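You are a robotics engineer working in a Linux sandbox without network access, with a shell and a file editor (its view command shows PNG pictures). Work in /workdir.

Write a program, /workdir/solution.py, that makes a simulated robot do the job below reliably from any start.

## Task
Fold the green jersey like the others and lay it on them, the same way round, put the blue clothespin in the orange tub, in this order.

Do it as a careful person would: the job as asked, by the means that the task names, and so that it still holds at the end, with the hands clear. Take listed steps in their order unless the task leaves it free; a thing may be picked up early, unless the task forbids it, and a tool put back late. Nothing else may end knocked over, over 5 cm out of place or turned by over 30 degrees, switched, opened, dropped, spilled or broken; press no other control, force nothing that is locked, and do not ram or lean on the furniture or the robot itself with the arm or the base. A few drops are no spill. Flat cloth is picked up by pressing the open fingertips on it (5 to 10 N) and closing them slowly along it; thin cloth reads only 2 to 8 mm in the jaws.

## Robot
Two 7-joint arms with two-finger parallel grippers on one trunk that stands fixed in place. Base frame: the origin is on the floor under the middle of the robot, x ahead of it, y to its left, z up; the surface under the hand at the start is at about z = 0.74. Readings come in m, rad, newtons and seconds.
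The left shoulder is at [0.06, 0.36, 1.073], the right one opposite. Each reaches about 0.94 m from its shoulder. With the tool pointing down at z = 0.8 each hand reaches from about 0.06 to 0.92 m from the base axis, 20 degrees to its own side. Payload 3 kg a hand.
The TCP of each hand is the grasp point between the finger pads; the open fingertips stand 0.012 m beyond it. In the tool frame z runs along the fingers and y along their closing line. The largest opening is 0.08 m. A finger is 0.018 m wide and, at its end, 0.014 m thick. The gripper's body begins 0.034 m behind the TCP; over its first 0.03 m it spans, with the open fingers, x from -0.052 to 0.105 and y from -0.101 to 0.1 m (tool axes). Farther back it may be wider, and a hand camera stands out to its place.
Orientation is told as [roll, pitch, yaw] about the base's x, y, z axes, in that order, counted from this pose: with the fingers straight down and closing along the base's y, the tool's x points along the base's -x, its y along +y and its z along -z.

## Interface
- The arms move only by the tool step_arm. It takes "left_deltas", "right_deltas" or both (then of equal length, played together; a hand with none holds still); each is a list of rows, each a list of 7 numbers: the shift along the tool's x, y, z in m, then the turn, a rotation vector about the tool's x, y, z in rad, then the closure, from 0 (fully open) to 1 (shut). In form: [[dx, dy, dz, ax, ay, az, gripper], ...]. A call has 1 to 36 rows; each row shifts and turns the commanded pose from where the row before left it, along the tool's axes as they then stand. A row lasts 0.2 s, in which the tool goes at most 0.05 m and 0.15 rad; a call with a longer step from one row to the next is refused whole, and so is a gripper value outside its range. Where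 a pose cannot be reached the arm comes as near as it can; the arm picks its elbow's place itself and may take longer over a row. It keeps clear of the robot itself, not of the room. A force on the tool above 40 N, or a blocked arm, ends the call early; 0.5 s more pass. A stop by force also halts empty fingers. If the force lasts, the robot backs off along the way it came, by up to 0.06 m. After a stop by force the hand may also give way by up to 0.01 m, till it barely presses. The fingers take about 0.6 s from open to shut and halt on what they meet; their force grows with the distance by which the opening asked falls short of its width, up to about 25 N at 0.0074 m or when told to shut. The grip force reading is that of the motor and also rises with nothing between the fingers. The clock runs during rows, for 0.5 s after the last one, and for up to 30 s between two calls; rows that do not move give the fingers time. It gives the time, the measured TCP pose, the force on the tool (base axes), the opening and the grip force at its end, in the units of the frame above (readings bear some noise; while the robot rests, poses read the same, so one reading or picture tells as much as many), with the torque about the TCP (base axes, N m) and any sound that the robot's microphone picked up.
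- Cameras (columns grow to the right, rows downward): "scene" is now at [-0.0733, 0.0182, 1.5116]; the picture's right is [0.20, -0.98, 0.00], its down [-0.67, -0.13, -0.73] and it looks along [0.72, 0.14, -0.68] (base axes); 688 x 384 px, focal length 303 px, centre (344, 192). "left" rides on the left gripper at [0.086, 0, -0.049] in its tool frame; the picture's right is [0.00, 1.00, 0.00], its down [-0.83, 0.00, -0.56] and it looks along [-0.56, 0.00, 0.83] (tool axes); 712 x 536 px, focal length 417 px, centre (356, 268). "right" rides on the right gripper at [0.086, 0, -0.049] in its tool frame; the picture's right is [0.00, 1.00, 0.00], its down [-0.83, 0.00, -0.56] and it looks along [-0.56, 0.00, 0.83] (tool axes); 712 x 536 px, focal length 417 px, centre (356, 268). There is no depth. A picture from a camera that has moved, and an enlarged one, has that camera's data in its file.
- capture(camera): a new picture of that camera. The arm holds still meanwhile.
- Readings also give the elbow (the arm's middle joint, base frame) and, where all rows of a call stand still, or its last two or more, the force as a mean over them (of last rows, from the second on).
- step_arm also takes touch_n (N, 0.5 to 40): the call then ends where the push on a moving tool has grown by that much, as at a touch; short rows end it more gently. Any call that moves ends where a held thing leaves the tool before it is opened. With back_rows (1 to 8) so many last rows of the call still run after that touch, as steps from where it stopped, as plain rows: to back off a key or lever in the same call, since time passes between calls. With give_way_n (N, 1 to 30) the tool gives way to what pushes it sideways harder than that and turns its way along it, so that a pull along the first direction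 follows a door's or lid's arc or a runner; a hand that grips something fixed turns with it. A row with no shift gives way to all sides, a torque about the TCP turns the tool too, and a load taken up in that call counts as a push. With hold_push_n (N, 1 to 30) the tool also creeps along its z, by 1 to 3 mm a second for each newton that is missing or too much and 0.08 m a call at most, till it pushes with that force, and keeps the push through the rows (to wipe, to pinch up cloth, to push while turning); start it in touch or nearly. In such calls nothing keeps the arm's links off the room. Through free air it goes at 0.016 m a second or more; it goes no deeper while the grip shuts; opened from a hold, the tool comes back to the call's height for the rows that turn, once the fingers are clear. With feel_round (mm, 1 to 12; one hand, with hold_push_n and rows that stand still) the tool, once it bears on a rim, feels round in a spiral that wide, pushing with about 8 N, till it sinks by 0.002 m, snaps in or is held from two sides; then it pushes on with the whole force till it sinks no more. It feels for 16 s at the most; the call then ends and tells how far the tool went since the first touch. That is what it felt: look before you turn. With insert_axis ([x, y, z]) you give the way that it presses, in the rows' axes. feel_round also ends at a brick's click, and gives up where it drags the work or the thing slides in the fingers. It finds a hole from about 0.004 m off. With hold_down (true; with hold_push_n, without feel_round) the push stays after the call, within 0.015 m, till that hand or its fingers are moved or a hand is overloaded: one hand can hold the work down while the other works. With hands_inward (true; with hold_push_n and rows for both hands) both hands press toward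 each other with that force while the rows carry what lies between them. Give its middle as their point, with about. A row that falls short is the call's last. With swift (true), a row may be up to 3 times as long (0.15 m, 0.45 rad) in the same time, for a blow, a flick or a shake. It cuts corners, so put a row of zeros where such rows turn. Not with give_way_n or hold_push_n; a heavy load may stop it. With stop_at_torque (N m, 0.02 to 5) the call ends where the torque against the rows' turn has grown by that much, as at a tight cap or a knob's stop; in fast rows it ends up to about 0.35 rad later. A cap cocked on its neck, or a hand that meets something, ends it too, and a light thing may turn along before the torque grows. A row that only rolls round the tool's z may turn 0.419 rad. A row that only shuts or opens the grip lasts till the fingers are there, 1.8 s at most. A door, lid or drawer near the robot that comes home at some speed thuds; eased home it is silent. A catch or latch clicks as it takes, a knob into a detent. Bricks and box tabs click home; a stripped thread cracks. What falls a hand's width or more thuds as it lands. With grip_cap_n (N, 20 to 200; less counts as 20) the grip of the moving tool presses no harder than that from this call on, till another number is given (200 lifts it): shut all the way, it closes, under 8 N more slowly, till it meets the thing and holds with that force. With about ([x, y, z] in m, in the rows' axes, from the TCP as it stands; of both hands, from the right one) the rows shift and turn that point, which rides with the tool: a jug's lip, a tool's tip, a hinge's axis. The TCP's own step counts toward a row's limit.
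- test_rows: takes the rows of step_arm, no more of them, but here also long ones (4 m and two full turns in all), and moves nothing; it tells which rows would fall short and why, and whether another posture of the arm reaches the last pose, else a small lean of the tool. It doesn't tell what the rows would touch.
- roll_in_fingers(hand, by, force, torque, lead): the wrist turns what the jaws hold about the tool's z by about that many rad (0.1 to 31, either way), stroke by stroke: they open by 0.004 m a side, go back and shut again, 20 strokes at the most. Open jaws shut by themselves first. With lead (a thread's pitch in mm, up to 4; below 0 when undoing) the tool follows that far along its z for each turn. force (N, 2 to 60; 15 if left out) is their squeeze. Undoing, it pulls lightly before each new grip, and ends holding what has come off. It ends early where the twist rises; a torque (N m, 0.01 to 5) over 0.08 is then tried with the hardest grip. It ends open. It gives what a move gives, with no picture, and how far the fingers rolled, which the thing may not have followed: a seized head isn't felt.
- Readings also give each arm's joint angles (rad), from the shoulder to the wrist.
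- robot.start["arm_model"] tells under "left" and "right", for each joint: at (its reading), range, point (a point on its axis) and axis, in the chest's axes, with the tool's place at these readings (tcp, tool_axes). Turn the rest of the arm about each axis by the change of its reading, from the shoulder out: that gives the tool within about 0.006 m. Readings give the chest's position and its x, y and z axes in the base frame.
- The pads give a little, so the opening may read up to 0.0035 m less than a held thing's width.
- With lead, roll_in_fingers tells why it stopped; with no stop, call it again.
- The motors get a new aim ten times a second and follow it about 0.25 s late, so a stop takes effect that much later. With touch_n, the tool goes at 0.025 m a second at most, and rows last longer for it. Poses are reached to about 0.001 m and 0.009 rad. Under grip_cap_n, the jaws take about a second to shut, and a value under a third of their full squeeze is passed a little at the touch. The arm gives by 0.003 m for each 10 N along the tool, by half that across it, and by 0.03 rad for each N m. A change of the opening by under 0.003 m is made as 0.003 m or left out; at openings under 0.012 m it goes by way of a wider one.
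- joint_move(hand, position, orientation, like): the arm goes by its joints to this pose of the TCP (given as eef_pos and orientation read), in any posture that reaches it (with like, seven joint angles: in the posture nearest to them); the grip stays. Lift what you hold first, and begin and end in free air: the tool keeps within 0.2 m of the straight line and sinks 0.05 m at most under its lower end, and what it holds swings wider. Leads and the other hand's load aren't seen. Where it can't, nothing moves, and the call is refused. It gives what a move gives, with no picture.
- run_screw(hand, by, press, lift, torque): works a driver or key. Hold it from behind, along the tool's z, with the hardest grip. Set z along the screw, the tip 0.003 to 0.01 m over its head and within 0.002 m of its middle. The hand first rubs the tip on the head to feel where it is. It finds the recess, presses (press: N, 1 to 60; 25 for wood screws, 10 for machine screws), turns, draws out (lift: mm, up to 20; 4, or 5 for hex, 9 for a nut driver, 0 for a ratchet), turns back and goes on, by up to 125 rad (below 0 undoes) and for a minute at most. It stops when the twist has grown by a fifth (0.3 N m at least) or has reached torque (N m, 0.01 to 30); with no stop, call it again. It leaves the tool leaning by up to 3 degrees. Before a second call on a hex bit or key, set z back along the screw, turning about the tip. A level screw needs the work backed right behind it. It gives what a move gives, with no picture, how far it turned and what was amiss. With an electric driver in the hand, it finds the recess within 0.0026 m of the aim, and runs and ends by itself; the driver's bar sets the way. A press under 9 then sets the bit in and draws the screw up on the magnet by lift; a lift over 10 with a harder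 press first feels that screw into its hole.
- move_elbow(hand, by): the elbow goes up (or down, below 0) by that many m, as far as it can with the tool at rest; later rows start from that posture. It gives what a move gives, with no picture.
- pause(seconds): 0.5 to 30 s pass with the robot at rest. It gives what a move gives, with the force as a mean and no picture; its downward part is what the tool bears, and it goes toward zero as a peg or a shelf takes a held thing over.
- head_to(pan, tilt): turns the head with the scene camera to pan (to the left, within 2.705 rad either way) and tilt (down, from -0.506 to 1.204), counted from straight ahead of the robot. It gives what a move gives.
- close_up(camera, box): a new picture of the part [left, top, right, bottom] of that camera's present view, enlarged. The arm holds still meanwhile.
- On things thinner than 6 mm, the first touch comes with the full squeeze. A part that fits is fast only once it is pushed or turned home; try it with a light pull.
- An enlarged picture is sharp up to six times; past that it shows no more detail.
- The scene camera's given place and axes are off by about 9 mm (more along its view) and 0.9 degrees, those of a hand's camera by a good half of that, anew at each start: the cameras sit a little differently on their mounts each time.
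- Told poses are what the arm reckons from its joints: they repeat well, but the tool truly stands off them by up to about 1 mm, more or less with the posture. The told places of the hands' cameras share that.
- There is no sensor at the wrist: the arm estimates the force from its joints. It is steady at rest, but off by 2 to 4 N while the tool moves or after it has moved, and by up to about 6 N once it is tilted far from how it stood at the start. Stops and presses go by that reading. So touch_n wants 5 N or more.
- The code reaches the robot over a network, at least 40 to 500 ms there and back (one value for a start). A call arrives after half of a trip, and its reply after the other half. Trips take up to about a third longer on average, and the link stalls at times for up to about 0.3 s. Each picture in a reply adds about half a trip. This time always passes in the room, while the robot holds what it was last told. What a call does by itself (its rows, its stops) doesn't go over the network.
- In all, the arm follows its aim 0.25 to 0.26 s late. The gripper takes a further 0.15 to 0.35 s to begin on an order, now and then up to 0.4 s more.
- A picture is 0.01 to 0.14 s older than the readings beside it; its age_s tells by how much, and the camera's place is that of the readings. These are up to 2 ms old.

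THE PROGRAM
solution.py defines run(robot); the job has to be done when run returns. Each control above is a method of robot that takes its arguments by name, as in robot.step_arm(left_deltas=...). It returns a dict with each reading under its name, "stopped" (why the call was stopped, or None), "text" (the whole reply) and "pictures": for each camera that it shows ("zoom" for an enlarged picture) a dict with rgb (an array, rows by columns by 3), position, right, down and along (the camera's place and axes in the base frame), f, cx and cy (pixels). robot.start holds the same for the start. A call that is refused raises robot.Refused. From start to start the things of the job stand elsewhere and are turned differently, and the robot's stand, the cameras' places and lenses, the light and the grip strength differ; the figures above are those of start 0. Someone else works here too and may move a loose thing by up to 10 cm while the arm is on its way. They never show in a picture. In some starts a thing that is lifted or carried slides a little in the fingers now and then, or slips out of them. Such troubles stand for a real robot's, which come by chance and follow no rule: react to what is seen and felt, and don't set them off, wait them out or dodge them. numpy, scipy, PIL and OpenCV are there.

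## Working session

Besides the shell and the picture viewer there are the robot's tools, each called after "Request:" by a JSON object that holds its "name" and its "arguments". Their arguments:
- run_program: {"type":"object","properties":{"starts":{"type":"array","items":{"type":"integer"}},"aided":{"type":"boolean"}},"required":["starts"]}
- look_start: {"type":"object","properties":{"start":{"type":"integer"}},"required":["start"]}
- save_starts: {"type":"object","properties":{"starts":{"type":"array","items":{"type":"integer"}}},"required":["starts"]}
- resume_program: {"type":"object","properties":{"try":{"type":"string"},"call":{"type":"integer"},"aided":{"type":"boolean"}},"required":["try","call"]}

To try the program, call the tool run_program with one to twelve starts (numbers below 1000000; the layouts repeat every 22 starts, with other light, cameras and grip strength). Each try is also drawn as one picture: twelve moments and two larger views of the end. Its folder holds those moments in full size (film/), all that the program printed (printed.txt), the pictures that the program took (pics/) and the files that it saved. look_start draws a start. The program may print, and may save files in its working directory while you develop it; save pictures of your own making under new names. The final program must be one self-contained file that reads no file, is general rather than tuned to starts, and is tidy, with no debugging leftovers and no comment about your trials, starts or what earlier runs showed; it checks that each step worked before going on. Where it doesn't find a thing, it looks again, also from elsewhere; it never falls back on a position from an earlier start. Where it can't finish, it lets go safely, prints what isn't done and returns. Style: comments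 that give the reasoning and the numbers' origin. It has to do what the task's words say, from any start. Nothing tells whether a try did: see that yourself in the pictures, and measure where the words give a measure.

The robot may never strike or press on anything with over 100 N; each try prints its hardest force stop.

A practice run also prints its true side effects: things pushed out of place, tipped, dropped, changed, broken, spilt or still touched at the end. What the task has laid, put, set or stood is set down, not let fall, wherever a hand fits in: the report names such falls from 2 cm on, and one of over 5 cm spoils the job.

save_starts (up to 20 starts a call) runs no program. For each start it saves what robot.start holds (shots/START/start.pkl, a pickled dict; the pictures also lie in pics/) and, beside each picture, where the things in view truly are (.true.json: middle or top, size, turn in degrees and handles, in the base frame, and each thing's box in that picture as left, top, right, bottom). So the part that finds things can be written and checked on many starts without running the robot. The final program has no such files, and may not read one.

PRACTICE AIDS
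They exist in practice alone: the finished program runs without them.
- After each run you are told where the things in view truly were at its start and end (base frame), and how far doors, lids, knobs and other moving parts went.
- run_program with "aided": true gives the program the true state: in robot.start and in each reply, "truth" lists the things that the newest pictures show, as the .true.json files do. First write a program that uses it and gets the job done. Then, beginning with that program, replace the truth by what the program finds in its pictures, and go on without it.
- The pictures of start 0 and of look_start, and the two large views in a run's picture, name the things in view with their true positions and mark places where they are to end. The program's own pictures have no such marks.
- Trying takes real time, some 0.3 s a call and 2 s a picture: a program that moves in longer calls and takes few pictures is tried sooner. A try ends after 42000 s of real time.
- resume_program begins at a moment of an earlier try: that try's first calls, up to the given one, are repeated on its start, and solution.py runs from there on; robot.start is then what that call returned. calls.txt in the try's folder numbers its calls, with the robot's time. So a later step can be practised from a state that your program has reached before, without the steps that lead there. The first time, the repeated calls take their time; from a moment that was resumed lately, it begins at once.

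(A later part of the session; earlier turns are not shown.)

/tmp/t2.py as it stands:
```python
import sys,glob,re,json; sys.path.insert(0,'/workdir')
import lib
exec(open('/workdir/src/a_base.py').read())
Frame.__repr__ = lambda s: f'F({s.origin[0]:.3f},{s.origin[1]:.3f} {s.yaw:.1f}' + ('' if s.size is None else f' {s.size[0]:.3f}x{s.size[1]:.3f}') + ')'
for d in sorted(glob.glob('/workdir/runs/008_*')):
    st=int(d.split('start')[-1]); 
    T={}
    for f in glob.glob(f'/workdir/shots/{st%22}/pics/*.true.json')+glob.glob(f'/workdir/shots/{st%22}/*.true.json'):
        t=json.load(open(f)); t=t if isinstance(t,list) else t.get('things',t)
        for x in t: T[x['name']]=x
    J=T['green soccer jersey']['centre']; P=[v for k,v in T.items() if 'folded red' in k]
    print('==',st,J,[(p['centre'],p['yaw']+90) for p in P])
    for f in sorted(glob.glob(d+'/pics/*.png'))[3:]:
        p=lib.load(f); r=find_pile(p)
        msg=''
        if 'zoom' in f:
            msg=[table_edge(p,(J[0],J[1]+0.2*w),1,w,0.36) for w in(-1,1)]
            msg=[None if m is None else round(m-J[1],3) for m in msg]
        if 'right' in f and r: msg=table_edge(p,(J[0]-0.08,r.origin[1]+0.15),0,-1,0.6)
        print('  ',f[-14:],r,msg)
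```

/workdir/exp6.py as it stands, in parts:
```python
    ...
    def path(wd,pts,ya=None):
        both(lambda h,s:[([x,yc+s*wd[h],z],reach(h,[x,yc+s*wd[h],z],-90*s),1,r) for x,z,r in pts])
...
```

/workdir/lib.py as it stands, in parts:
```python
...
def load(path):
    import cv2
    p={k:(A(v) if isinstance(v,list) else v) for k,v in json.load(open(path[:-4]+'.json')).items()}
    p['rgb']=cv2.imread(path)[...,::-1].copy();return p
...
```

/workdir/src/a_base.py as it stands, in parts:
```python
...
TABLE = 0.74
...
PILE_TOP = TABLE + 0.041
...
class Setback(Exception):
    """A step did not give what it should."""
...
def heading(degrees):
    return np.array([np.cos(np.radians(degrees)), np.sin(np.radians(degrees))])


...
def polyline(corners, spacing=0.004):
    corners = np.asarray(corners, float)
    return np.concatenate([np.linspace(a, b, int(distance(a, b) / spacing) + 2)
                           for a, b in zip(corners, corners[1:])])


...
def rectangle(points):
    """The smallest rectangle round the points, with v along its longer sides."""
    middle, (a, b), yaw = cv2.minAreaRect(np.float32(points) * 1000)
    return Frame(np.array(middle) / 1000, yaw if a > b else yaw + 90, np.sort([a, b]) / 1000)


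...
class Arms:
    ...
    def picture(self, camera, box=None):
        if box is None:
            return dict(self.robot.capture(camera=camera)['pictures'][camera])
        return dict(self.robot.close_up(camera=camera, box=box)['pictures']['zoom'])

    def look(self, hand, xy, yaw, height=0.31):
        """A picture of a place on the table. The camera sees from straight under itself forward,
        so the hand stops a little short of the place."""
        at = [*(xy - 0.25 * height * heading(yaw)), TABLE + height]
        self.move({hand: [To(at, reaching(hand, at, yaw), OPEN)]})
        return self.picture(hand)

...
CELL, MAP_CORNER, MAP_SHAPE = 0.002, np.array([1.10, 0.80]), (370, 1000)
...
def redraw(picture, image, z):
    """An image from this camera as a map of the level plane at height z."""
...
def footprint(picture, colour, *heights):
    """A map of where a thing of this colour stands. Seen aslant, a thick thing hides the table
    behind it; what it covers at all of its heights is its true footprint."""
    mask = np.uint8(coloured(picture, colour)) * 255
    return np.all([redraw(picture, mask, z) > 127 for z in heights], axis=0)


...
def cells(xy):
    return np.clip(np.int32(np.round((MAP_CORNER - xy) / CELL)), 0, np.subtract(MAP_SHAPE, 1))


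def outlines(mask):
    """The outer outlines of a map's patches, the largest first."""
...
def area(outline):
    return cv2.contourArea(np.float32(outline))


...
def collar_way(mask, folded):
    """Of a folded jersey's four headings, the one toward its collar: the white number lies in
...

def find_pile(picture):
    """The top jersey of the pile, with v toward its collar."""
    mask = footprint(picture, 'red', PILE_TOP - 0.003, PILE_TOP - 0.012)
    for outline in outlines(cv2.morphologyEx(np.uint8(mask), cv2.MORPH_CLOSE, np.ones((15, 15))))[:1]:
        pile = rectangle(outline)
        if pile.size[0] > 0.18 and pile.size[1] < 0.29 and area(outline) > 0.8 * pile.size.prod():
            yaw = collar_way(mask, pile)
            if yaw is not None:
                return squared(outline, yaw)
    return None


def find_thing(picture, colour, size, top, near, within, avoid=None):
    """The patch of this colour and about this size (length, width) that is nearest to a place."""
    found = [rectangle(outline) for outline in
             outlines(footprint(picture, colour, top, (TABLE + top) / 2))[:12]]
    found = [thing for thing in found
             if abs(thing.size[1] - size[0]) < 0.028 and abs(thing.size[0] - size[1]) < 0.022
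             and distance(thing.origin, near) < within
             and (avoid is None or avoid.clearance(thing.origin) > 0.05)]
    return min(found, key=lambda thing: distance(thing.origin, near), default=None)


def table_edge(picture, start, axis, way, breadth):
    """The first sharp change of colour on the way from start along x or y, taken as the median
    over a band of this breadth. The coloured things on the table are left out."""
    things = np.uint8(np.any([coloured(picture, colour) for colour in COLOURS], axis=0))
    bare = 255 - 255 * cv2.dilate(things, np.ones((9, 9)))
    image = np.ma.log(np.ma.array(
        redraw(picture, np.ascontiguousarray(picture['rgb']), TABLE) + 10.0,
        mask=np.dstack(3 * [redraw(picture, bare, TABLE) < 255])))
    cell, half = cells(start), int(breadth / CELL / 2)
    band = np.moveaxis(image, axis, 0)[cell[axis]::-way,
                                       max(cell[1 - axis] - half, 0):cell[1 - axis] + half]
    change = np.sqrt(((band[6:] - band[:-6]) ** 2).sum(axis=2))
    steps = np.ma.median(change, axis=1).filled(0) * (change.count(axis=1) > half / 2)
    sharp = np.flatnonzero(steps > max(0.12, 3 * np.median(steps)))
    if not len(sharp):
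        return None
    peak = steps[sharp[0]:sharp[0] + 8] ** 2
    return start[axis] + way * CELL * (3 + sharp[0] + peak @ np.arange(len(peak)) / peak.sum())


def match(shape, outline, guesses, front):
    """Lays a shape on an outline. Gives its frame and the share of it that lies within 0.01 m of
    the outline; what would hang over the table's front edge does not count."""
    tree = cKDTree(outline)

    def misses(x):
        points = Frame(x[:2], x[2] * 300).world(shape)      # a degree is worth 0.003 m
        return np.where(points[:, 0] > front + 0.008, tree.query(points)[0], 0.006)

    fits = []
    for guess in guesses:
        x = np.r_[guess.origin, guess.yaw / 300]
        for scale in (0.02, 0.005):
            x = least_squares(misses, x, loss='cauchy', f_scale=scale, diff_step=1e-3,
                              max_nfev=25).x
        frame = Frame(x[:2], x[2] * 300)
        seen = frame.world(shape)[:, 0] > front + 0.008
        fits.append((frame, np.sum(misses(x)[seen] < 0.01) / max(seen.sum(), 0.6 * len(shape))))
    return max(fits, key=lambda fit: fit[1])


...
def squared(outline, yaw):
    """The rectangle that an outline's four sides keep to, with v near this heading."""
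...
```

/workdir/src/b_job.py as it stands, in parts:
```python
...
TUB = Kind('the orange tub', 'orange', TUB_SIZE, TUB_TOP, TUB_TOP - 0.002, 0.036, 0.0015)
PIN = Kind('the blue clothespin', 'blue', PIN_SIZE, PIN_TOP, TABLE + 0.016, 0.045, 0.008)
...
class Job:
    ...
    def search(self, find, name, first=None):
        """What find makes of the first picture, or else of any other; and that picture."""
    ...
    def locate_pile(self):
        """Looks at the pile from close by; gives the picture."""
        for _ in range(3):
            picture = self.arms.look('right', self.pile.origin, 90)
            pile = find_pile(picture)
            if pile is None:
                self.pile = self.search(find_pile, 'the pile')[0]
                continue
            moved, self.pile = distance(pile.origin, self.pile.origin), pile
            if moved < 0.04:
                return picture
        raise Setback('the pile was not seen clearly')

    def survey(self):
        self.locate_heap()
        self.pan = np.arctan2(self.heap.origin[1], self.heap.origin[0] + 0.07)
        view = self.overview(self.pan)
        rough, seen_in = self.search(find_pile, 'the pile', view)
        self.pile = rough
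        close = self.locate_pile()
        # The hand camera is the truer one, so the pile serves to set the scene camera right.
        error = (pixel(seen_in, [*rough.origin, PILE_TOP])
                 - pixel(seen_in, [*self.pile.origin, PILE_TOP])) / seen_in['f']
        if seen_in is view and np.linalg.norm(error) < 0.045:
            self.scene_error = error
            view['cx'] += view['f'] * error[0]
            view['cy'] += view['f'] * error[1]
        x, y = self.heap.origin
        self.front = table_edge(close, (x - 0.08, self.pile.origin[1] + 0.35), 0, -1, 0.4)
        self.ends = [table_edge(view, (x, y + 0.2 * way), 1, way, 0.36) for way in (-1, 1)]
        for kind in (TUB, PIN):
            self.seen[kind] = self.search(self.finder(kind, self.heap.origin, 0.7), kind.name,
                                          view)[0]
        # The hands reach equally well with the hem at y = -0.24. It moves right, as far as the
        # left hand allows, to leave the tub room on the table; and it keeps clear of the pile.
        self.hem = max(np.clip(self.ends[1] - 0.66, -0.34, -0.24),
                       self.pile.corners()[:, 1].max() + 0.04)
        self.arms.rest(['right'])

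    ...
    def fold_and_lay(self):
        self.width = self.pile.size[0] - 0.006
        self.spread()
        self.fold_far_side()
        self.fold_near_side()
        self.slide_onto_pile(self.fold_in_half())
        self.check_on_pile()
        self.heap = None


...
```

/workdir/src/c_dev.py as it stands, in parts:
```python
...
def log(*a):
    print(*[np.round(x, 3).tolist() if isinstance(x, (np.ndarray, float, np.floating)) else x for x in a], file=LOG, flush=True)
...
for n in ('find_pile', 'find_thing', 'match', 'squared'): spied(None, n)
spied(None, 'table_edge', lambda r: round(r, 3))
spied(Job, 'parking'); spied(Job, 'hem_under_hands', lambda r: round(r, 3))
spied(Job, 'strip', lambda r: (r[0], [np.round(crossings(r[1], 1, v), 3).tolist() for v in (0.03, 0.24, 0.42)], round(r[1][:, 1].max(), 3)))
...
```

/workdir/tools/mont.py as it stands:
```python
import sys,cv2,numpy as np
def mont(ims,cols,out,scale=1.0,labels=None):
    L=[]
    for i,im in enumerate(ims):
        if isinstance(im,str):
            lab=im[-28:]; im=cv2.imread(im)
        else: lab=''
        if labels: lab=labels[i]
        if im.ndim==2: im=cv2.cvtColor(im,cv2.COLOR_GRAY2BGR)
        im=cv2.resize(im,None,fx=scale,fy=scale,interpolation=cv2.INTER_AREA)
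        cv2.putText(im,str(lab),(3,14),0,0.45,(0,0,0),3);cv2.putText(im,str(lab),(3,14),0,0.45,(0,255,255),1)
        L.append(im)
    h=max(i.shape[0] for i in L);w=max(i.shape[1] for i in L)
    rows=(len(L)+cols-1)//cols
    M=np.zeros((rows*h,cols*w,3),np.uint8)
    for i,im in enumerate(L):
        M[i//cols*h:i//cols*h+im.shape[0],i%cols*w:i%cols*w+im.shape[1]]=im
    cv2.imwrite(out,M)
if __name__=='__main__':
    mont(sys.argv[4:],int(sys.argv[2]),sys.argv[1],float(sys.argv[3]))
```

```bash
cd /workdir; cat > /tmp/t3.py <<'E'
import sys,glob; sys.path.insert(0,'/workdir'); sys.path.insert(0,'/workdir/tools')
import lib,mont
exec(open('/workdir/src/a_base.py').read())
ims=[];L=[]
for f,c in [('8/pics/006_zoom',(.75,-.656)),('8/pics/023_right',(.75,-.656)),('10/pics/006_zoom',(.773,-.642)),('10/pics/023_right',(.773,-.642)),('13/pics/024_right',(.84,-.75)),('20/pics/026_right',(.79,-.69)),('14/pics/006_zoom',(.79,-.6)),('0/pics/028_right',(.786,-.261))]:
    p=lib.load('/workdir/runs/008_start'+f+'.png'); r,cc=cells(np.array(c))
    im=redraw(p,np.ascontiguousarray(p['rgb']),0.775)[...,::-1].copy()
    m=footprint(p,'red',PILE_TOP-0.003,PILE_TOP-0.012)
    im=cv2.resize(im[r-90:r+90,cc-90:cc+90],None,fx=2,fy=2); mm=cv2.resize(np.uint8(m[r-90:r+90,cc-90:cc+90]),None,fx=2,fy=2)
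    cv2.drawContours(im,cv2.findContours(mm,cv2.RETR_LIST,cv2.CHAIN_APPROX_NONE)[0],-1,(0,255,255),1)
    ims.append(im);L.append(f)
mont.mont(ims,4,'/workdir/view/m.png',1.0,L)
E
python3 /tmp/t3.py; python3 - <<'E'
import json,glob
for f in glob.glob('/workdir/shots/0/**/*.true.json',recursive=True):
    for x in json.load(open(f)):
        if 'folded' in x['name']: print(f,x)
E
```

```text
Traceback (most recent call last):
  File "<stdin>", line 4, in <module>
TypeError: string indices must be integers, not 'str'
```

View /workdir/view/m.png

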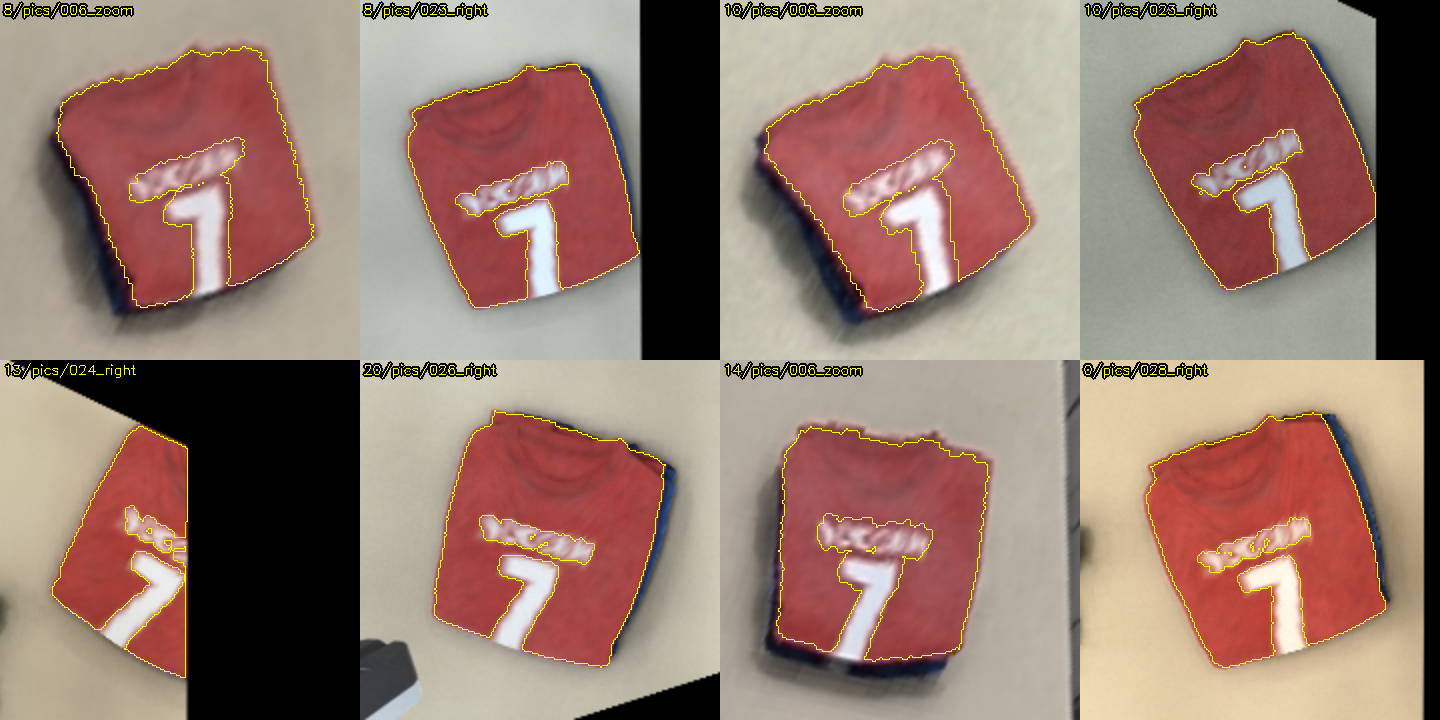

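```bash
cd /workdir; python3 - <<'E'
s=open('src/a_base.py').read()
a=s.index('def find_pile('); b=s.index('def find_thing(')
s=s[:a]+'''def hull(outline):
    corners = cv2.convexHull(np.float32(outline))[:, 0]
    return polyline([*corners, corners[0]], CELL)


def find_pile(picture):
    """The top jersey of the pile, with v toward its collar."""
    mask = footprint(picture, 'red', PILE_TOP - 0.005, PILE_TOP - 0.012)
    for outline in map(hull, outlines(mask)[:1]):
        pile = rectangle(outline)
        if pile.size[0] > 0.18 and pile.size[1] < 0.29 and area(outline) > 0.8 * pile.size.prod():
            yaw = collar_way(mask, pile)
            if yaw is not None:
                return squared(outline, yaw)
    return None


'''+s[b:]
a=s.index('def table_edge('); b=s.index('def match(')
s=s[:a]+'''def table_edge(picture, start, axis, way):
    """The first sharp change of colour on the way from start along x or y. It is taken as the
    median over a band 0.5 m broad, which no thing on the table fills by half."""
    rgb = np.ascontiguousarray(picture['rgb'])
    unseen = redraw(picture, np.full_like(rgb, 255), TABLE) < 255
    image = np.ma.array(np.log(redraw(picture, rgb, TABLE) + 10.0), mask=unseen)
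    cell, half = cells(start), int(0.25 / CELL)
    band = np.moveaxis(image, axis, 0)[cell[axis]::-way,
                                       max(cell[1 - axis] - half, 0):cell[1 - axis] + half]
    change = np.sqrt(((band[6:] - band[:-6]) ** 2).sum(axis=2))
    steps = np.ma.median(change, axis=1).filled(0) * (change.count(axis=1) > half)
    sharp = np.flatnonzero(steps > max(0.12, 3 * np.median(steps)))
    if not len(sharp):
        return None
    peak = steps[sharp[0]:sharp[0] + 8] ** 2
    return start[axis] + way * CELL * (3 + sharp[0] + peak @ np.arange(len(peak)) / peak.sum())


'''+s[b:]
open('src/a_base.py','w').write(s)
t=open('/tmp/t2.py').read()
t=t.replace("(J[0],J[1]+0.2*w),1,w,0.36)","(J[0]+0.1,J[1]+0.2*w),1,w)").replace("(J[0]-0.08,r.origin[1]+0.15),0,-1,0.6)","(J[0]-0.08,r.origin[1]+0.2),0,-1)").replace("round(m-J[1],3)","round(float(m-J[1]),3)")
open('/tmp/t2.py','w').write(t)
E
python3 /tmp/t2.py 2>&1 | grep -v 'left.png None'
```

```text
== 0 [0.737, 0.064, 0.766] [([0.786, -0.261, 0.771], 21.0)]
   s/003_zoom.png F(0.792,-0.267 22.4 0.207x0.233) [-0.644, 0.626]
   s/006_zoom.png F(0.794,-0.266 22.3 0.207x0.234) [-0.644, 0.625]
   s/010_zoom.png F(0.794,-0.266 22.5 0.208x0.234) [-0.644, 0.625]
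   s/012_zoom.png None [-0.354, 0.624]
   s/014_zoom.png F(0.795,-0.265 22.4 0.208x0.233) [-0.644, None]
   s/019_left.png F(0.786,-0.252 23.3 0.205x0.229) 
   /023_right.png F(0.786,-0.266 21.8 0.207x0.222) 0.6471743071806859
   /026_right.png F(0.786,-0.260 14.6 0.195x0.230) 0.6452400452501783
   /028_right.png F(0.788,-0.264 20.7 0.202x0.227) 0.6462823564610274
== 1 [0.737, 0.064, 0.766] [([0.697, -0.253, 0.771], -2.0)]
   s/003_zoom.png F(0.690,-0.236 -2.6 0.188x0.223) [None, 0.627]
   s/006_zoom.png F(0.700,-0.246 -2.6 0.200x0.229) [-0.627, 0.625]
   s/010_zoom.png F(0.700,-0.246 -2.6 0.200x0.229) [-0.627, 0.625]
   s/012_zoom.png None [None, 0.626]
   s/014_zoom.png F(0.710,-0.254 -2.0 0.202x0.230) [-0.229, None]
   s/019_left.png F(0.692,-0.249 -0.0 0.204x0.224) 
   /022_right.png F(0.698,-0.249 -1.4 0.204x0.229) 0.6427854930265168
== 10 [0.737, -0.236, 0.766] []
   s/003_zoom.png F(0.781,-0.651 30.6 0.206x0.230) [-0.652, 0.599]
   s/006_zoom.png F(0.776,-0.644 30.3 0.203x0.228) [-0.641, 0.603]
   s/009_zoom.png F(0.776,-0.644 30.4 0.204x0.229) [-0.641, 0.604]
   s/011_zoom.png F(0.783,-0.655 30.0 0.206x0.230) [-0.654, 0.598]
   s/014_zoom.png F(0.772,-0.634 29.9 0.202x0.227) [-0.63, None]
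   /023_right.png F(0.794,-0.638 27.7 0.199x0.221) 0.5128980178297727
   /025_right.png None 
== 11 [0.737, -0.036, 0.766] []
   s/003_zoom.png F(0.842,-0.361 -16.5 0.202x0.227) [-0.638, 0.629]
   s/006_zoom.png F(0.850,-0.363 -16.8 0.204x0.232) [-0.642, 0.63]
   s/009_zoom.png F(0.850,-0.363 -16.6 0.204x0.232) [-0.642, 0.63]
   s/011_zoom.png F(0.840,-0.361 -16.3 0.202x0.227) [None, 0.629]
   s/014_zoom.png F(0.859,-0.367 -16.3 0.207x0.236) [-0.649, None]
   /023_right.png F(0.840,-0.358 -17.0 0.205x0.226) 0.5116960965705379
   /025_right.png None 
== 13 [0.737, -0.436, 0.766] []
   s/003_zoom.png F(0.845,-0.746 -29.2 0.201x0.229) [-0.643, 0.61]
   s/006_zoom.png F(0.843,-0.747 -30.0 0.201x0.229) [-0.645, 0.606]
   s/010_zoom.png F(0.843,-0.747 -29.6 0.201x0.229) [-0.645, 0.606]
   s/012_zoom.png F(0.847,-0.745 -29.6 0.201x0.228) [-0.642, 0.612]
   s/014_zoom.png F(0.837,-0.750 -29.4 0.200x0.225) [-0.516, None]
   /024_right.png None 
   /026_right.png None 
== 14 [0.787, -0.186, 0.766] []
   s/003_zoom.png F(0.790,-0.581 -5.4 0.202x0.225) [-0.306, 0.626]
   s/006_zoom.png F(0.788,-0.580 -5.4 0.201x0.225) [-0.305, 0.625]
   s/009_zoom.png F(0.787,-0.580 -5.9 0.201x0.225) [-0.314, 0.625]
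   s/011_zoom.png F(0.793,-0.578 -10.9 0.195x0.232) [-0.311, 0.628]
   s/014_zoom.png F(0.782,-0.577 -5.1 0.201x0.222) [-0.313, None]
   /023_right.png F(0.788,-0.604 -7.8 0.207x0.232) 0.5593896409926442
   /025_right.png F(0.787,-0.604 -8.2 0.206x0.232) 0.5581078316179433
== 2 [0.737, -0.136, 0.766] [([0.774, -0.419, 0.771], -21.0)]
   s/003_zoom.png F(0.769,-0.427 -21.0 0.204x0.224) [-0.653, 0.597]
   s/005_zoom.png F(0.764,-0.425 -21.0 0.203x0.225) [-0.65, 0.596]
   s/009_zoom.png F(0.765,-0.425 -21.0 0.203x0.225) [-0.649, 0.595]
   s/011_zoom.png F(0.778,-0.431 -21.1 0.204x0.229) [None, 0.598]
   s/013_zoom.png F(0.754,-0.420 -20.7 0.201x0.223) [-0.64, None]
   /022_right.png F(0.779,-0.422 -22.3 0.206x0.227) 0.6453866317436091
   /025_right.png None 
== 20 [0.787, -0.286, 0.766] []
   s/003_zoom.png F(0.784,-0.696 -13.4 0.203x0.229) [-0.331, 0.623]
   s/006_zoom.png F(0.790,-0.696 -14.5 0.204x0.231) [-0.638, 0.626]
   s/009_zoom.png F(0.790,-0.696 -14.5 0.204x0.231) [-0.638, 0.626]
   s/012_zoom.png F(0.781,-0.696 -13.3 0.202x0.228) [-0.332, 0.622]
   s/014_zoom.png F(0.804,-0.699 -14.1 0.205x0.233) [-0.644, None]
   /023_right.png None 
   /026_right.png F(0.793,-0.696 -14.6 0.203x0.228) 0.6710012052527429
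== 5 [0.737, -0.136, 0.766] [([0.715, -0.478, 0.771], 30.0)]
   s/003_zoom.png F(0.726,-0.489 30.4 0.210x0.235) [-0.652, 0.63]
   s/006_zoom.png F(0.730,-0.490 30.3 0.211x0.237) [-0.654, 0.63]
   s/009_zoom.png F(0.730,-0.490 30.3 0.211x0.237) [-0.654, 0.63]
   s/011_zoom.png F(0.721,-0.488 30.9 0.208x0.236) [None, 0.629]
   s/014_zoom.png F(0.737,-0.492 31.1 0.215x0.238) [-0.66, None]
   /023_right.png F(0.713,-0.484 30.7 0.192x0.214) 0.5202430998125955
   /025_right.png None 
== 8 [0.737, -0.236, 0.766] []
   s/003_zoom.png F(0.761,-0.665 20.3 0.215x0.235) [-0.675, 0.586]
   s/006_zoom.png F(0.759,-0.667 20.5 0.214x0.235) [-0.678, 0.583]
   s/009_zoom.png F(0.759,-0.666 21.1 0.215x0.235) [-0.678, 0.583]
   s/012_zoom.png F(0.763,-0.661 19.9 0.212x0.234) [-0.672, 0.592]
   s/014_zoom.png F(0.748,-0.667 21.1 0.213x0.233) [-0.679, None]
   /023_right.png F(0.746,-0.638 19.3 0.196x0.220) 0.5174675042491373
   /026_right.png None 
```

```bash
cd /workdir; python3 - <<'E'
s=open('src/a_base.py').read()
a=s.index('def table_edge('); b=s.index('def match(')
s=s[:a]+'''def table_edge(picture, start, axis, way):
    """The first sharp change of colour on the way from start along x or y, as the median over a
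    band 0.5 m broad. The coloured things on the table and their shadows do not count."""
    rgb = np.ascontiguousarray(picture['rgb'])
    things = np.any([footprint(picture, colour, TABLE) for colour in ('green', 'red', 'orange')], 0)
    bare = cv2.dilate(np.uint8(things), np.ones((17, 17))) == 0
    seen = redraw(picture, np.full_like(rgb[..., 0], 255), TABLE) == 255
    cell, half = cells(start), int(0.25 / CELL)
    band = np.s_[cell[axis]::-way, max(cell[1 - axis] - half, 0):cell[1 - axis] + half]
    image, bare, seen = (np.moveaxis(layer, axis, 0)[band] for layer in
                         (np.log(redraw(picture, rgb, TABLE) + 10.0), bare, seen))
    change = np.ma.array(np.linalg.norm(image[6:] - image[:-6], axis=2) * bare[3:-3],
                         mask=~(seen[6:] & seen[:-6]))
    steps = np.ma.median(change, axis=1).filled(0) * (change.count(axis=1) > half)
    sharp = np.flatnonzero(steps > max(0.12, 3 * np.median(steps)))
    if not len(sharp):
        return None
    peak = steps[sharp[0]:sharp[0] + 8] ** 2
    return start[axis] + way * CELL * (3 + sharp[0] + peak @ np.arange(len(peak)) / peak.sum())


'''+s[b:]
open('src/a_base.py','w').write(s)
E
python3 /tmp/t2.py 2>&1 | grep -v 'left.png' | sed 's/F(.*) //' | tr '\n' ' ' | sed 's/==/\n==/g; s/   */ /g; s/s\/0//g; s/_zoom.png//g'
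```

```text
== 0 [0.737, 0.064, 0.766] [([0.786, -0.261, 0.771], 21.0)] 03 [-0.644, None] 06 [-0.644, None] 10 [-0.644, None] 12 None [None, None] 14 [-0.644, None] /023_right.png 0.5144577266279001 /026_right.png 0.5144215546528145 /028_right.png 0.5138962088085298 
== 1 [0.737, 0.064, 0.766] [([0.697, -0.253, 0.771], -2.0)] 03 [None, None] 06 [-0.627, None] 10 [-0.627, None] 12 None [None, None] 14 [-0.639, None] /022_right.png 0.5137691184662481 
== 10 [0.737, -0.236, 0.766] [] 03 [-0.652, None] 06 [-0.641, None] 09 [-0.641, None] 11 [-0.654, None] 14 [-0.63, None] /023_right.png 0.5128980178297727 /025_right.png None 
== 11 [0.737, -0.036, 0.766] [] 03 [-0.638, None] 06 [-0.642, None] 09 [-0.642, None] 11 [None, None] 14 [-0.649, None] /023_right.png 0.5116960965705379 /025_right.png None 
== 13 [0.737, -0.436, 0.766] [] 03 [-0.643, None] 06 [-0.645, None] 10 [-0.645, None] 12 [-0.642, None] 14 [-0.516, None] /024_right.png None /026_right.png None 
== 14 [0.787, -0.186, 0.766] [] 03 [-0.617, None] 06 [-0.616, None] 09 [-0.615, None] 11 [None, None] 14 [-0.612, None] /023_right.png 0.5593896409926442 /025_right.png 0.5581078316179433 
== 2 [0.737, -0.136, 0.766] [([0.774, -0.419, 0.771], -21.0)] 03 [-0.653, None] 05 [-0.65, None] 09 [-0.649, None] 11 [None, None] 13 [-0.64, None] /022_right.png 0.518052373967268 /025_right.png None 
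== 20 [0.787, -0.286, 0.766] [] 03 [-0.636, None] 06 [-0.638, None] 09 [-0.638, None] 12 [-0.635, None] 14 [-0.644, None] /023_right.png None /026_right.png None 
== 5 [0.737, -0.136, 0.766] [([0.715, -0.478, 0.771], 30.0)] 03 [-0.652, None] 06 [-0.654, None] 09 [-0.654, None] 11 [None, None] 14 [-0.66, None] /023_right.png 0.5202430998125955 /025_right.png None 
== 8 [0.737, -0.236, 0.766] [] 03 [-0.675, None] 06 [-0.678, None] 09 [-0.678, None] 12 [-0.672, None] 14 [-0.679, None] /023_right.png 0.5174675042491373 /026_right.png None 
```

```bash
cd /workdir; sed -i "s/for colour in ('green', 'red', 'orange')\], 0)/for colour in ('green', 'red')], axis=0)/" src/a_base.py; python3 /tmp/t2.py 2>&1 | grep -v 'left.png' | sed 's/F(.*) //' | tr '\n' ' ' | sed 's/==/\n==/g; s/   */ /g; s/s\/0//g; s/_zoom.png//g'; python3 tools/mont.py view/m.png 2 0.8 runs/008_start20/pics/026_right.png runs/008_start13/pics/014_zoom.png
```

```text
== 0 [0.737, 0.064, 0.766] [([0.786, -0.261, 0.771], 21.0)] 03 [-0.644, 0.626] 06 [-0.644, 0.625] 10 [-0.644, 0.625] 12 None [None, 0.624] 14 [-0.644, None] /023_right.png 0.5144577266279001 /026_right.png 0.5144215546528145 /028_right.png 0.5138962088085298 
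== 1 [0.737, 0.064, 0.766] [([0.697, -0.253, 0.771], -2.0)] 03 [None, 0.627] 06 [-0.627, 0.625] 10 [-0.627, 0.625] 12 None [None, 0.626] 14 [-0.639, None] /022_right.png 0.5137691184662481 
== 10 [0.737, -0.236, 0.766] [] 03 [-0.652, 0.599] 06 [-0.641, 0.603] 09 [-0.641, 0.604] 11 [-0.654, 0.598] 14 [-0.63, None] /023_right.png 0.5128980178297727 /025_right.png None 
== 11 [0.737, -0.036, 0.766] [] 03 [-0.638, 0.629] 06 [-0.642, 0.63] 09 [-0.642, 0.63] 11 [None, 0.629] 14 [-0.649, None] /023_right.png 0.5116960965705379 /025_right.png None 
== 13 [0.737, -0.436, 0.766] [] 03 [-0.643, 0.61] 06 [-0.645, 0.606] 10 [-0.645, 0.606] 12 [-0.642, 0.612] 14 [-0.516, None] /024_right.png None /026_right.png None 
== 14 [0.787, -0.186, 0.766] [] 03 [-0.617, 0.626] 06 [-0.616, 0.625] 09 [-0.615, 0.625] 11 [None, 0.628] 14 [-0.612, None] /023_right.png 0.5593896409926442 /025_right.png 0.5581078316179433 
== 2 [0.737, -0.136, 0.766] [([0.774, -0.419, 0.771], -21.0)] 03 [-0.653, 0.597] 05 [-0.65, 0.596] 09 [-0.649, 0.595] 11 [None, 0.598] 13 [-0.64, None] /022_right.png 0.518052373967268 /025_right.png None 
== 20 [0.787, -0.286, 0.766] [] 03 [-0.636, 0.623] 06 [-0.638, 0.626] 09 [-0.638, 0.626] 12 [-0.635, 0.622] 14 [-0.644, None] /023_right.png None /026_right.png None 
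== 5 [0.737, -0.136, 0.766] [([0.715, -0.478, 0.771], 30.0)] 03 [-0.652, 0.63] 06 [-0.654, 0.63] 09 [-0.654, 0.63] 11 [None, 0.629] 14 [-0.66, None] /023_right.png 0.5202430998125955 /025_right.png None 
== 8 [0.737, -0.236, 0.766] [] 03 [-0.675, 0.586] 06 [-0.678, 0.583] 09 [-0.678, 0.583] 12 [-0.672, 0.592] 14 [-0.679, None] /023_right.png 0.5174675042491373 /026_right.png None 
```

View /workdir/view/m.png

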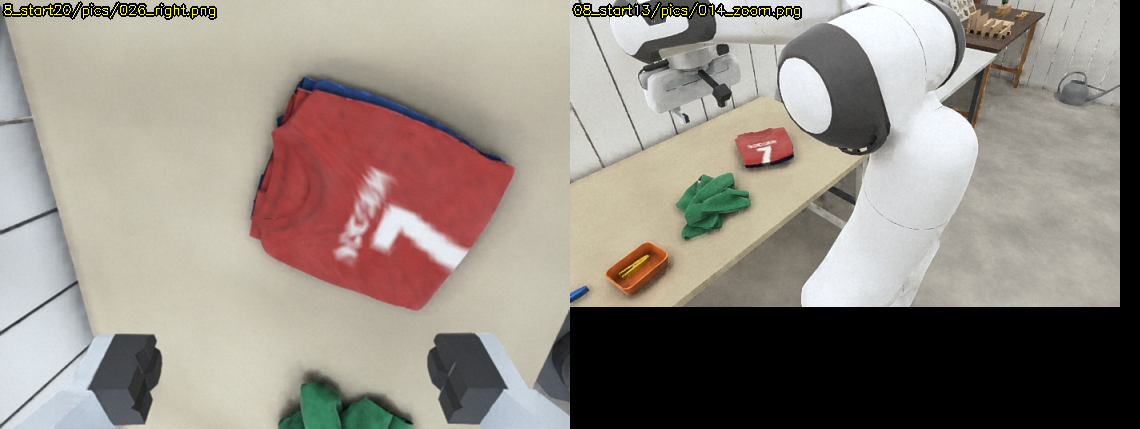

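```bash
cd /workdir; python3 - <<'E'
j=open('src/b_job.py').read()
old=j[j.index("        x, y = self.heap.origin\n        self.front"):j.index("        for kind in (TUB, PIN):\n            self.seen[kind] = self.search")]
new='''        x, y = self.heap.origin[0], self.pile.origin[1]
        self.front = self.search(lambda picture: table_edge(picture, (x - 0.08, y + 0.15), 0, -1),
                                 "the table's front edge",
                                 self.arms.look('right', np.array([x - 0.15, y]), 90))[0]
        self.ends = [self.search(lambda picture: table_edge(
            picture, self.heap.origin + [0.1, 0.2 * way], 1, way), "the table's end", view)[0]
                     for way in (-1, 1)]
'''
j=j.replace(old,new).replace("        close = self.locate_pile()\n","        self.locate_pile()\n")
j=j.replace('''        """Looks at the pile from close by; gives the picture."""''','''        """Looks at the pile from close by."""''').replace('''            if moved < 0.04:
                return picture
        raise Setback('the pile''','''            if moved < 0.04:
                return
        raise Setback('the pile''')
j=j.replace("self.width = self.pile.size[0] - 0.006","self.width = self.pile.size[0] + 0.004")
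open('src/b_job.py','w').write(j)
s=open('src/a_base.py').read()
s=s.replace("at = [*(xy - 0.25 * height * heading(yaw)), TABLE + height]","at = [*(xy - 0.3 * height * heading(yaw)), TABLE + height]")
open('src/a_base.py','w').write(s)
c=open('src/c_dev.py').read().replace("lambda r: round(r, 3))\nspied(Job, 'parking')","lambda r: r and round(r, 3))\nspied(Job, 'parking')")
open('src/c_dev.py','w').write(c)
E
grep -n "W *=\|0\.105\|width" exp6.py | head -20; python3 - <<'E'
import pickle,json
d=pickle.load(open('/workdir/shots/0/start.pkl','rb')); print([k for k in d]); print({k:v for k,v in d['pictures']['right'].items() if k!='rgb'})
import glob
for n in range(22):
    T={}
    for f in glob.glob(f'/workdir/shots/{n}/pics/*.true.json')+glob.glob(f'/workdir/shots/{n}/*.true.json'):
        t=json.load(open(f)); t=t if isinstance(t,list) else t.get('things',t)
        for x in t: T[x['name']]=x
    print(n,{k[:12]:(v.get('centre'),v.get('yaw')) for k,v in T.items() if k.startswith(('blue cl','orange','folded'))})
E
```

```text
132:        line=-(Wh if h==H else Wc);r=line-uv[h][0];line-=drag;W=[]
177:    W=[([*(pile+side+e*a),z],r) for a,z,r in((0.14,1.06,3),(0.135,1.01,3),(0.0,0.885,6),(-0.108,0.80,5))]
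['stopped', 'text', 't', 'left_eef_pos', 'left_orientation', 'left_force', 'left_torque', 'left_finger_gap', 'left_grasp_force', 'left_joint angles', 'left_elbow', 'right_eef_pos', 'right_orientation', 'right_force', 'right_torque', 'right_finger_gap', 'right_grasp_force', 'right_joint angles', 'right_elbow', 'chest position', 'chest axes', 'head pan, tilt', 'pictures', 'arm_model']
{'position': array([ 0.5333, -0.1079,  1.0725]), 'right': array([-4.e-04,  1.e+00, -3.e-04]), 'down': array([8.261e-01, 4.000e-04, 5.636e-01]), 'along': array([ 0.5636, -0.    , -0.8261]), 'f': 416.9, 'cx': 356.0, 'cy': 268.0, 'age_s': 0.05}
0 {'blue clothes': ([0.827, 0.355, 0.748], -49.0), 'orange tub': ([0.6, 0.336, 0.76], -81.0), 'folded red s': ([0.786, -0.261, 0.771], -69.0), 'folded blue ': ([0.799, -0.26, 0.75], -72.0)}
1 {'blue clothes': ([0.79, 0.365, 0.748], -59.0), 'orange tub': ([0.652, 0.37, 0.76], -77.0), 'folded red s': ([0.697, -0.253, 0.771], -92.0)}
2 {'blue clothes': ([0.818, 0.231, 0.748], -79.0), 'orange tub': ([0.678, 0.254, 0.76], -80.0), 'folded red s': ([0.774, -0.419, 0.771], -111.0)}
3 {'blue clothes': ([0.836, 0.167, 0.748], -96.0), 'orange tub': ([0.653, 0.225, 0.76], -94.0)}
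4 {'blue clothes': ([0.843, 0.287, 0.748], -110.0), 'orange tub': ([0.668, 0.29, 0.76], -75.0), 'folded red s': ([0.761, -0.366, 0.771], -84.0), 'folded blue ': ([0.775, -0.369, 0.75], -87.0)}
5 {'blue clothes': ([0.736, 0.189, 0.748], -74.0), 'orange tub': ([0.627, 0.229, 0.76], -83.0), 'folded red s': ([0.715, -0.478, 0.771], -60.0), 'folded blue ': ([0.727, -0.479, 0.75], -63.0)}
6 {'blue clothes': ([0.803, 0.177, 0.748], -107.0), 'orange tub': ([0.603, 0.146, 0.76], -65.0), 'folded red s': ([0.726, -0.519, 0.771], -100.0), 'folded blue ': ([0.734, -0.535, 0.75], -103.0)}
7 {'blue clothes': ([0.747, 0.258, 0.748], -59.0), 'orange tub': ([0.608, 0.244, 0.76], -117.0), 'folded red s': ([0.692, -0.508, 0.771], -77.0)}
8 {'blue clothes': ([0.744, 0.025, 0.748], -84.0), 'orange tub': ([0.683, 0.16, 0.76], -59.0)}
9 {'blue clothes': ([0.777, 0.197, 0.748], -75.0), 'orange tub': ([0.647, 0.216, 0.76], -106.0), 'folded red s': ([0.766, -0.417, 0.771], -74.0), 'folded blue ': ([0.78, -0.415, 0.75], -76.0)}
10 {'blue clothes': ([0.802, 0.174, 0.748], -86.0), 'orange tub': ([0.663, 0.102, 0.76], -93.0)}
11 {'blue clothes': ([0.819, 0.251, 0.748], -72.0), 'orange tub': ([0.677, 0.35, 0.76], -62.0)}
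12 {'blue clothes': ([0.757, 0.04, 0.748], -59.0), 'orange tub': ([0.632, 0.192, 0.76], -92.0)}
13 {'blue clothes': ([0.722, -0.023, 0.748], -95.0), 'orange tub': ([0.66, -0.169, 0.76], -82.0)}
14 {'blue clothes': ([0.828, 0.182, 0.748], -117.0), 'orange tub': ([0.688, 0.09, 0.76], -125.0)}
15 {'blue clothes': ([0.772, 0.109, 0.748], -61.0), 'orange tub': ([0.66, 0.076, 0.76], -85.0)}
16 {'blue clothes': ([0.808, 0.142, 0.748], -93.0), 'orange tub': ([0.624, 0.17, 0.76], -124.0)}
17 {'blue clothes': ([0.729, 0.319, 0.748], -85.0), 'orange tub': ([0.607, 0.344, 0.76], -116.0)}
18 {'blue clothes': ([0.765, 0.176, 0.748], -65.0), 'orange tub': ([0.618, 0.143, 0.76], -82.0)}
19 {'blue clothes': ([0.73, 0.297, 0.748], -71.0), 'orange tub': ([0.608, 0.3, 0.76], -112.0), 'folded red s': ([0.758, -0.392, 0.771], -69.0)}
20 {'blue clothes': ([0.799, 0.132, 0.748], -46.0), 'orange tub': ([0.674, 0.028, 0.76], -70.0)}
21 {'blue clothes': ([0.696, 0.268, 0.748], -74.0), 'orange tub': ([0.598, 0.12, 0.76], -97.0), 'folded red s': ([0.766, -0.489, 0.771], -87.0)}
```

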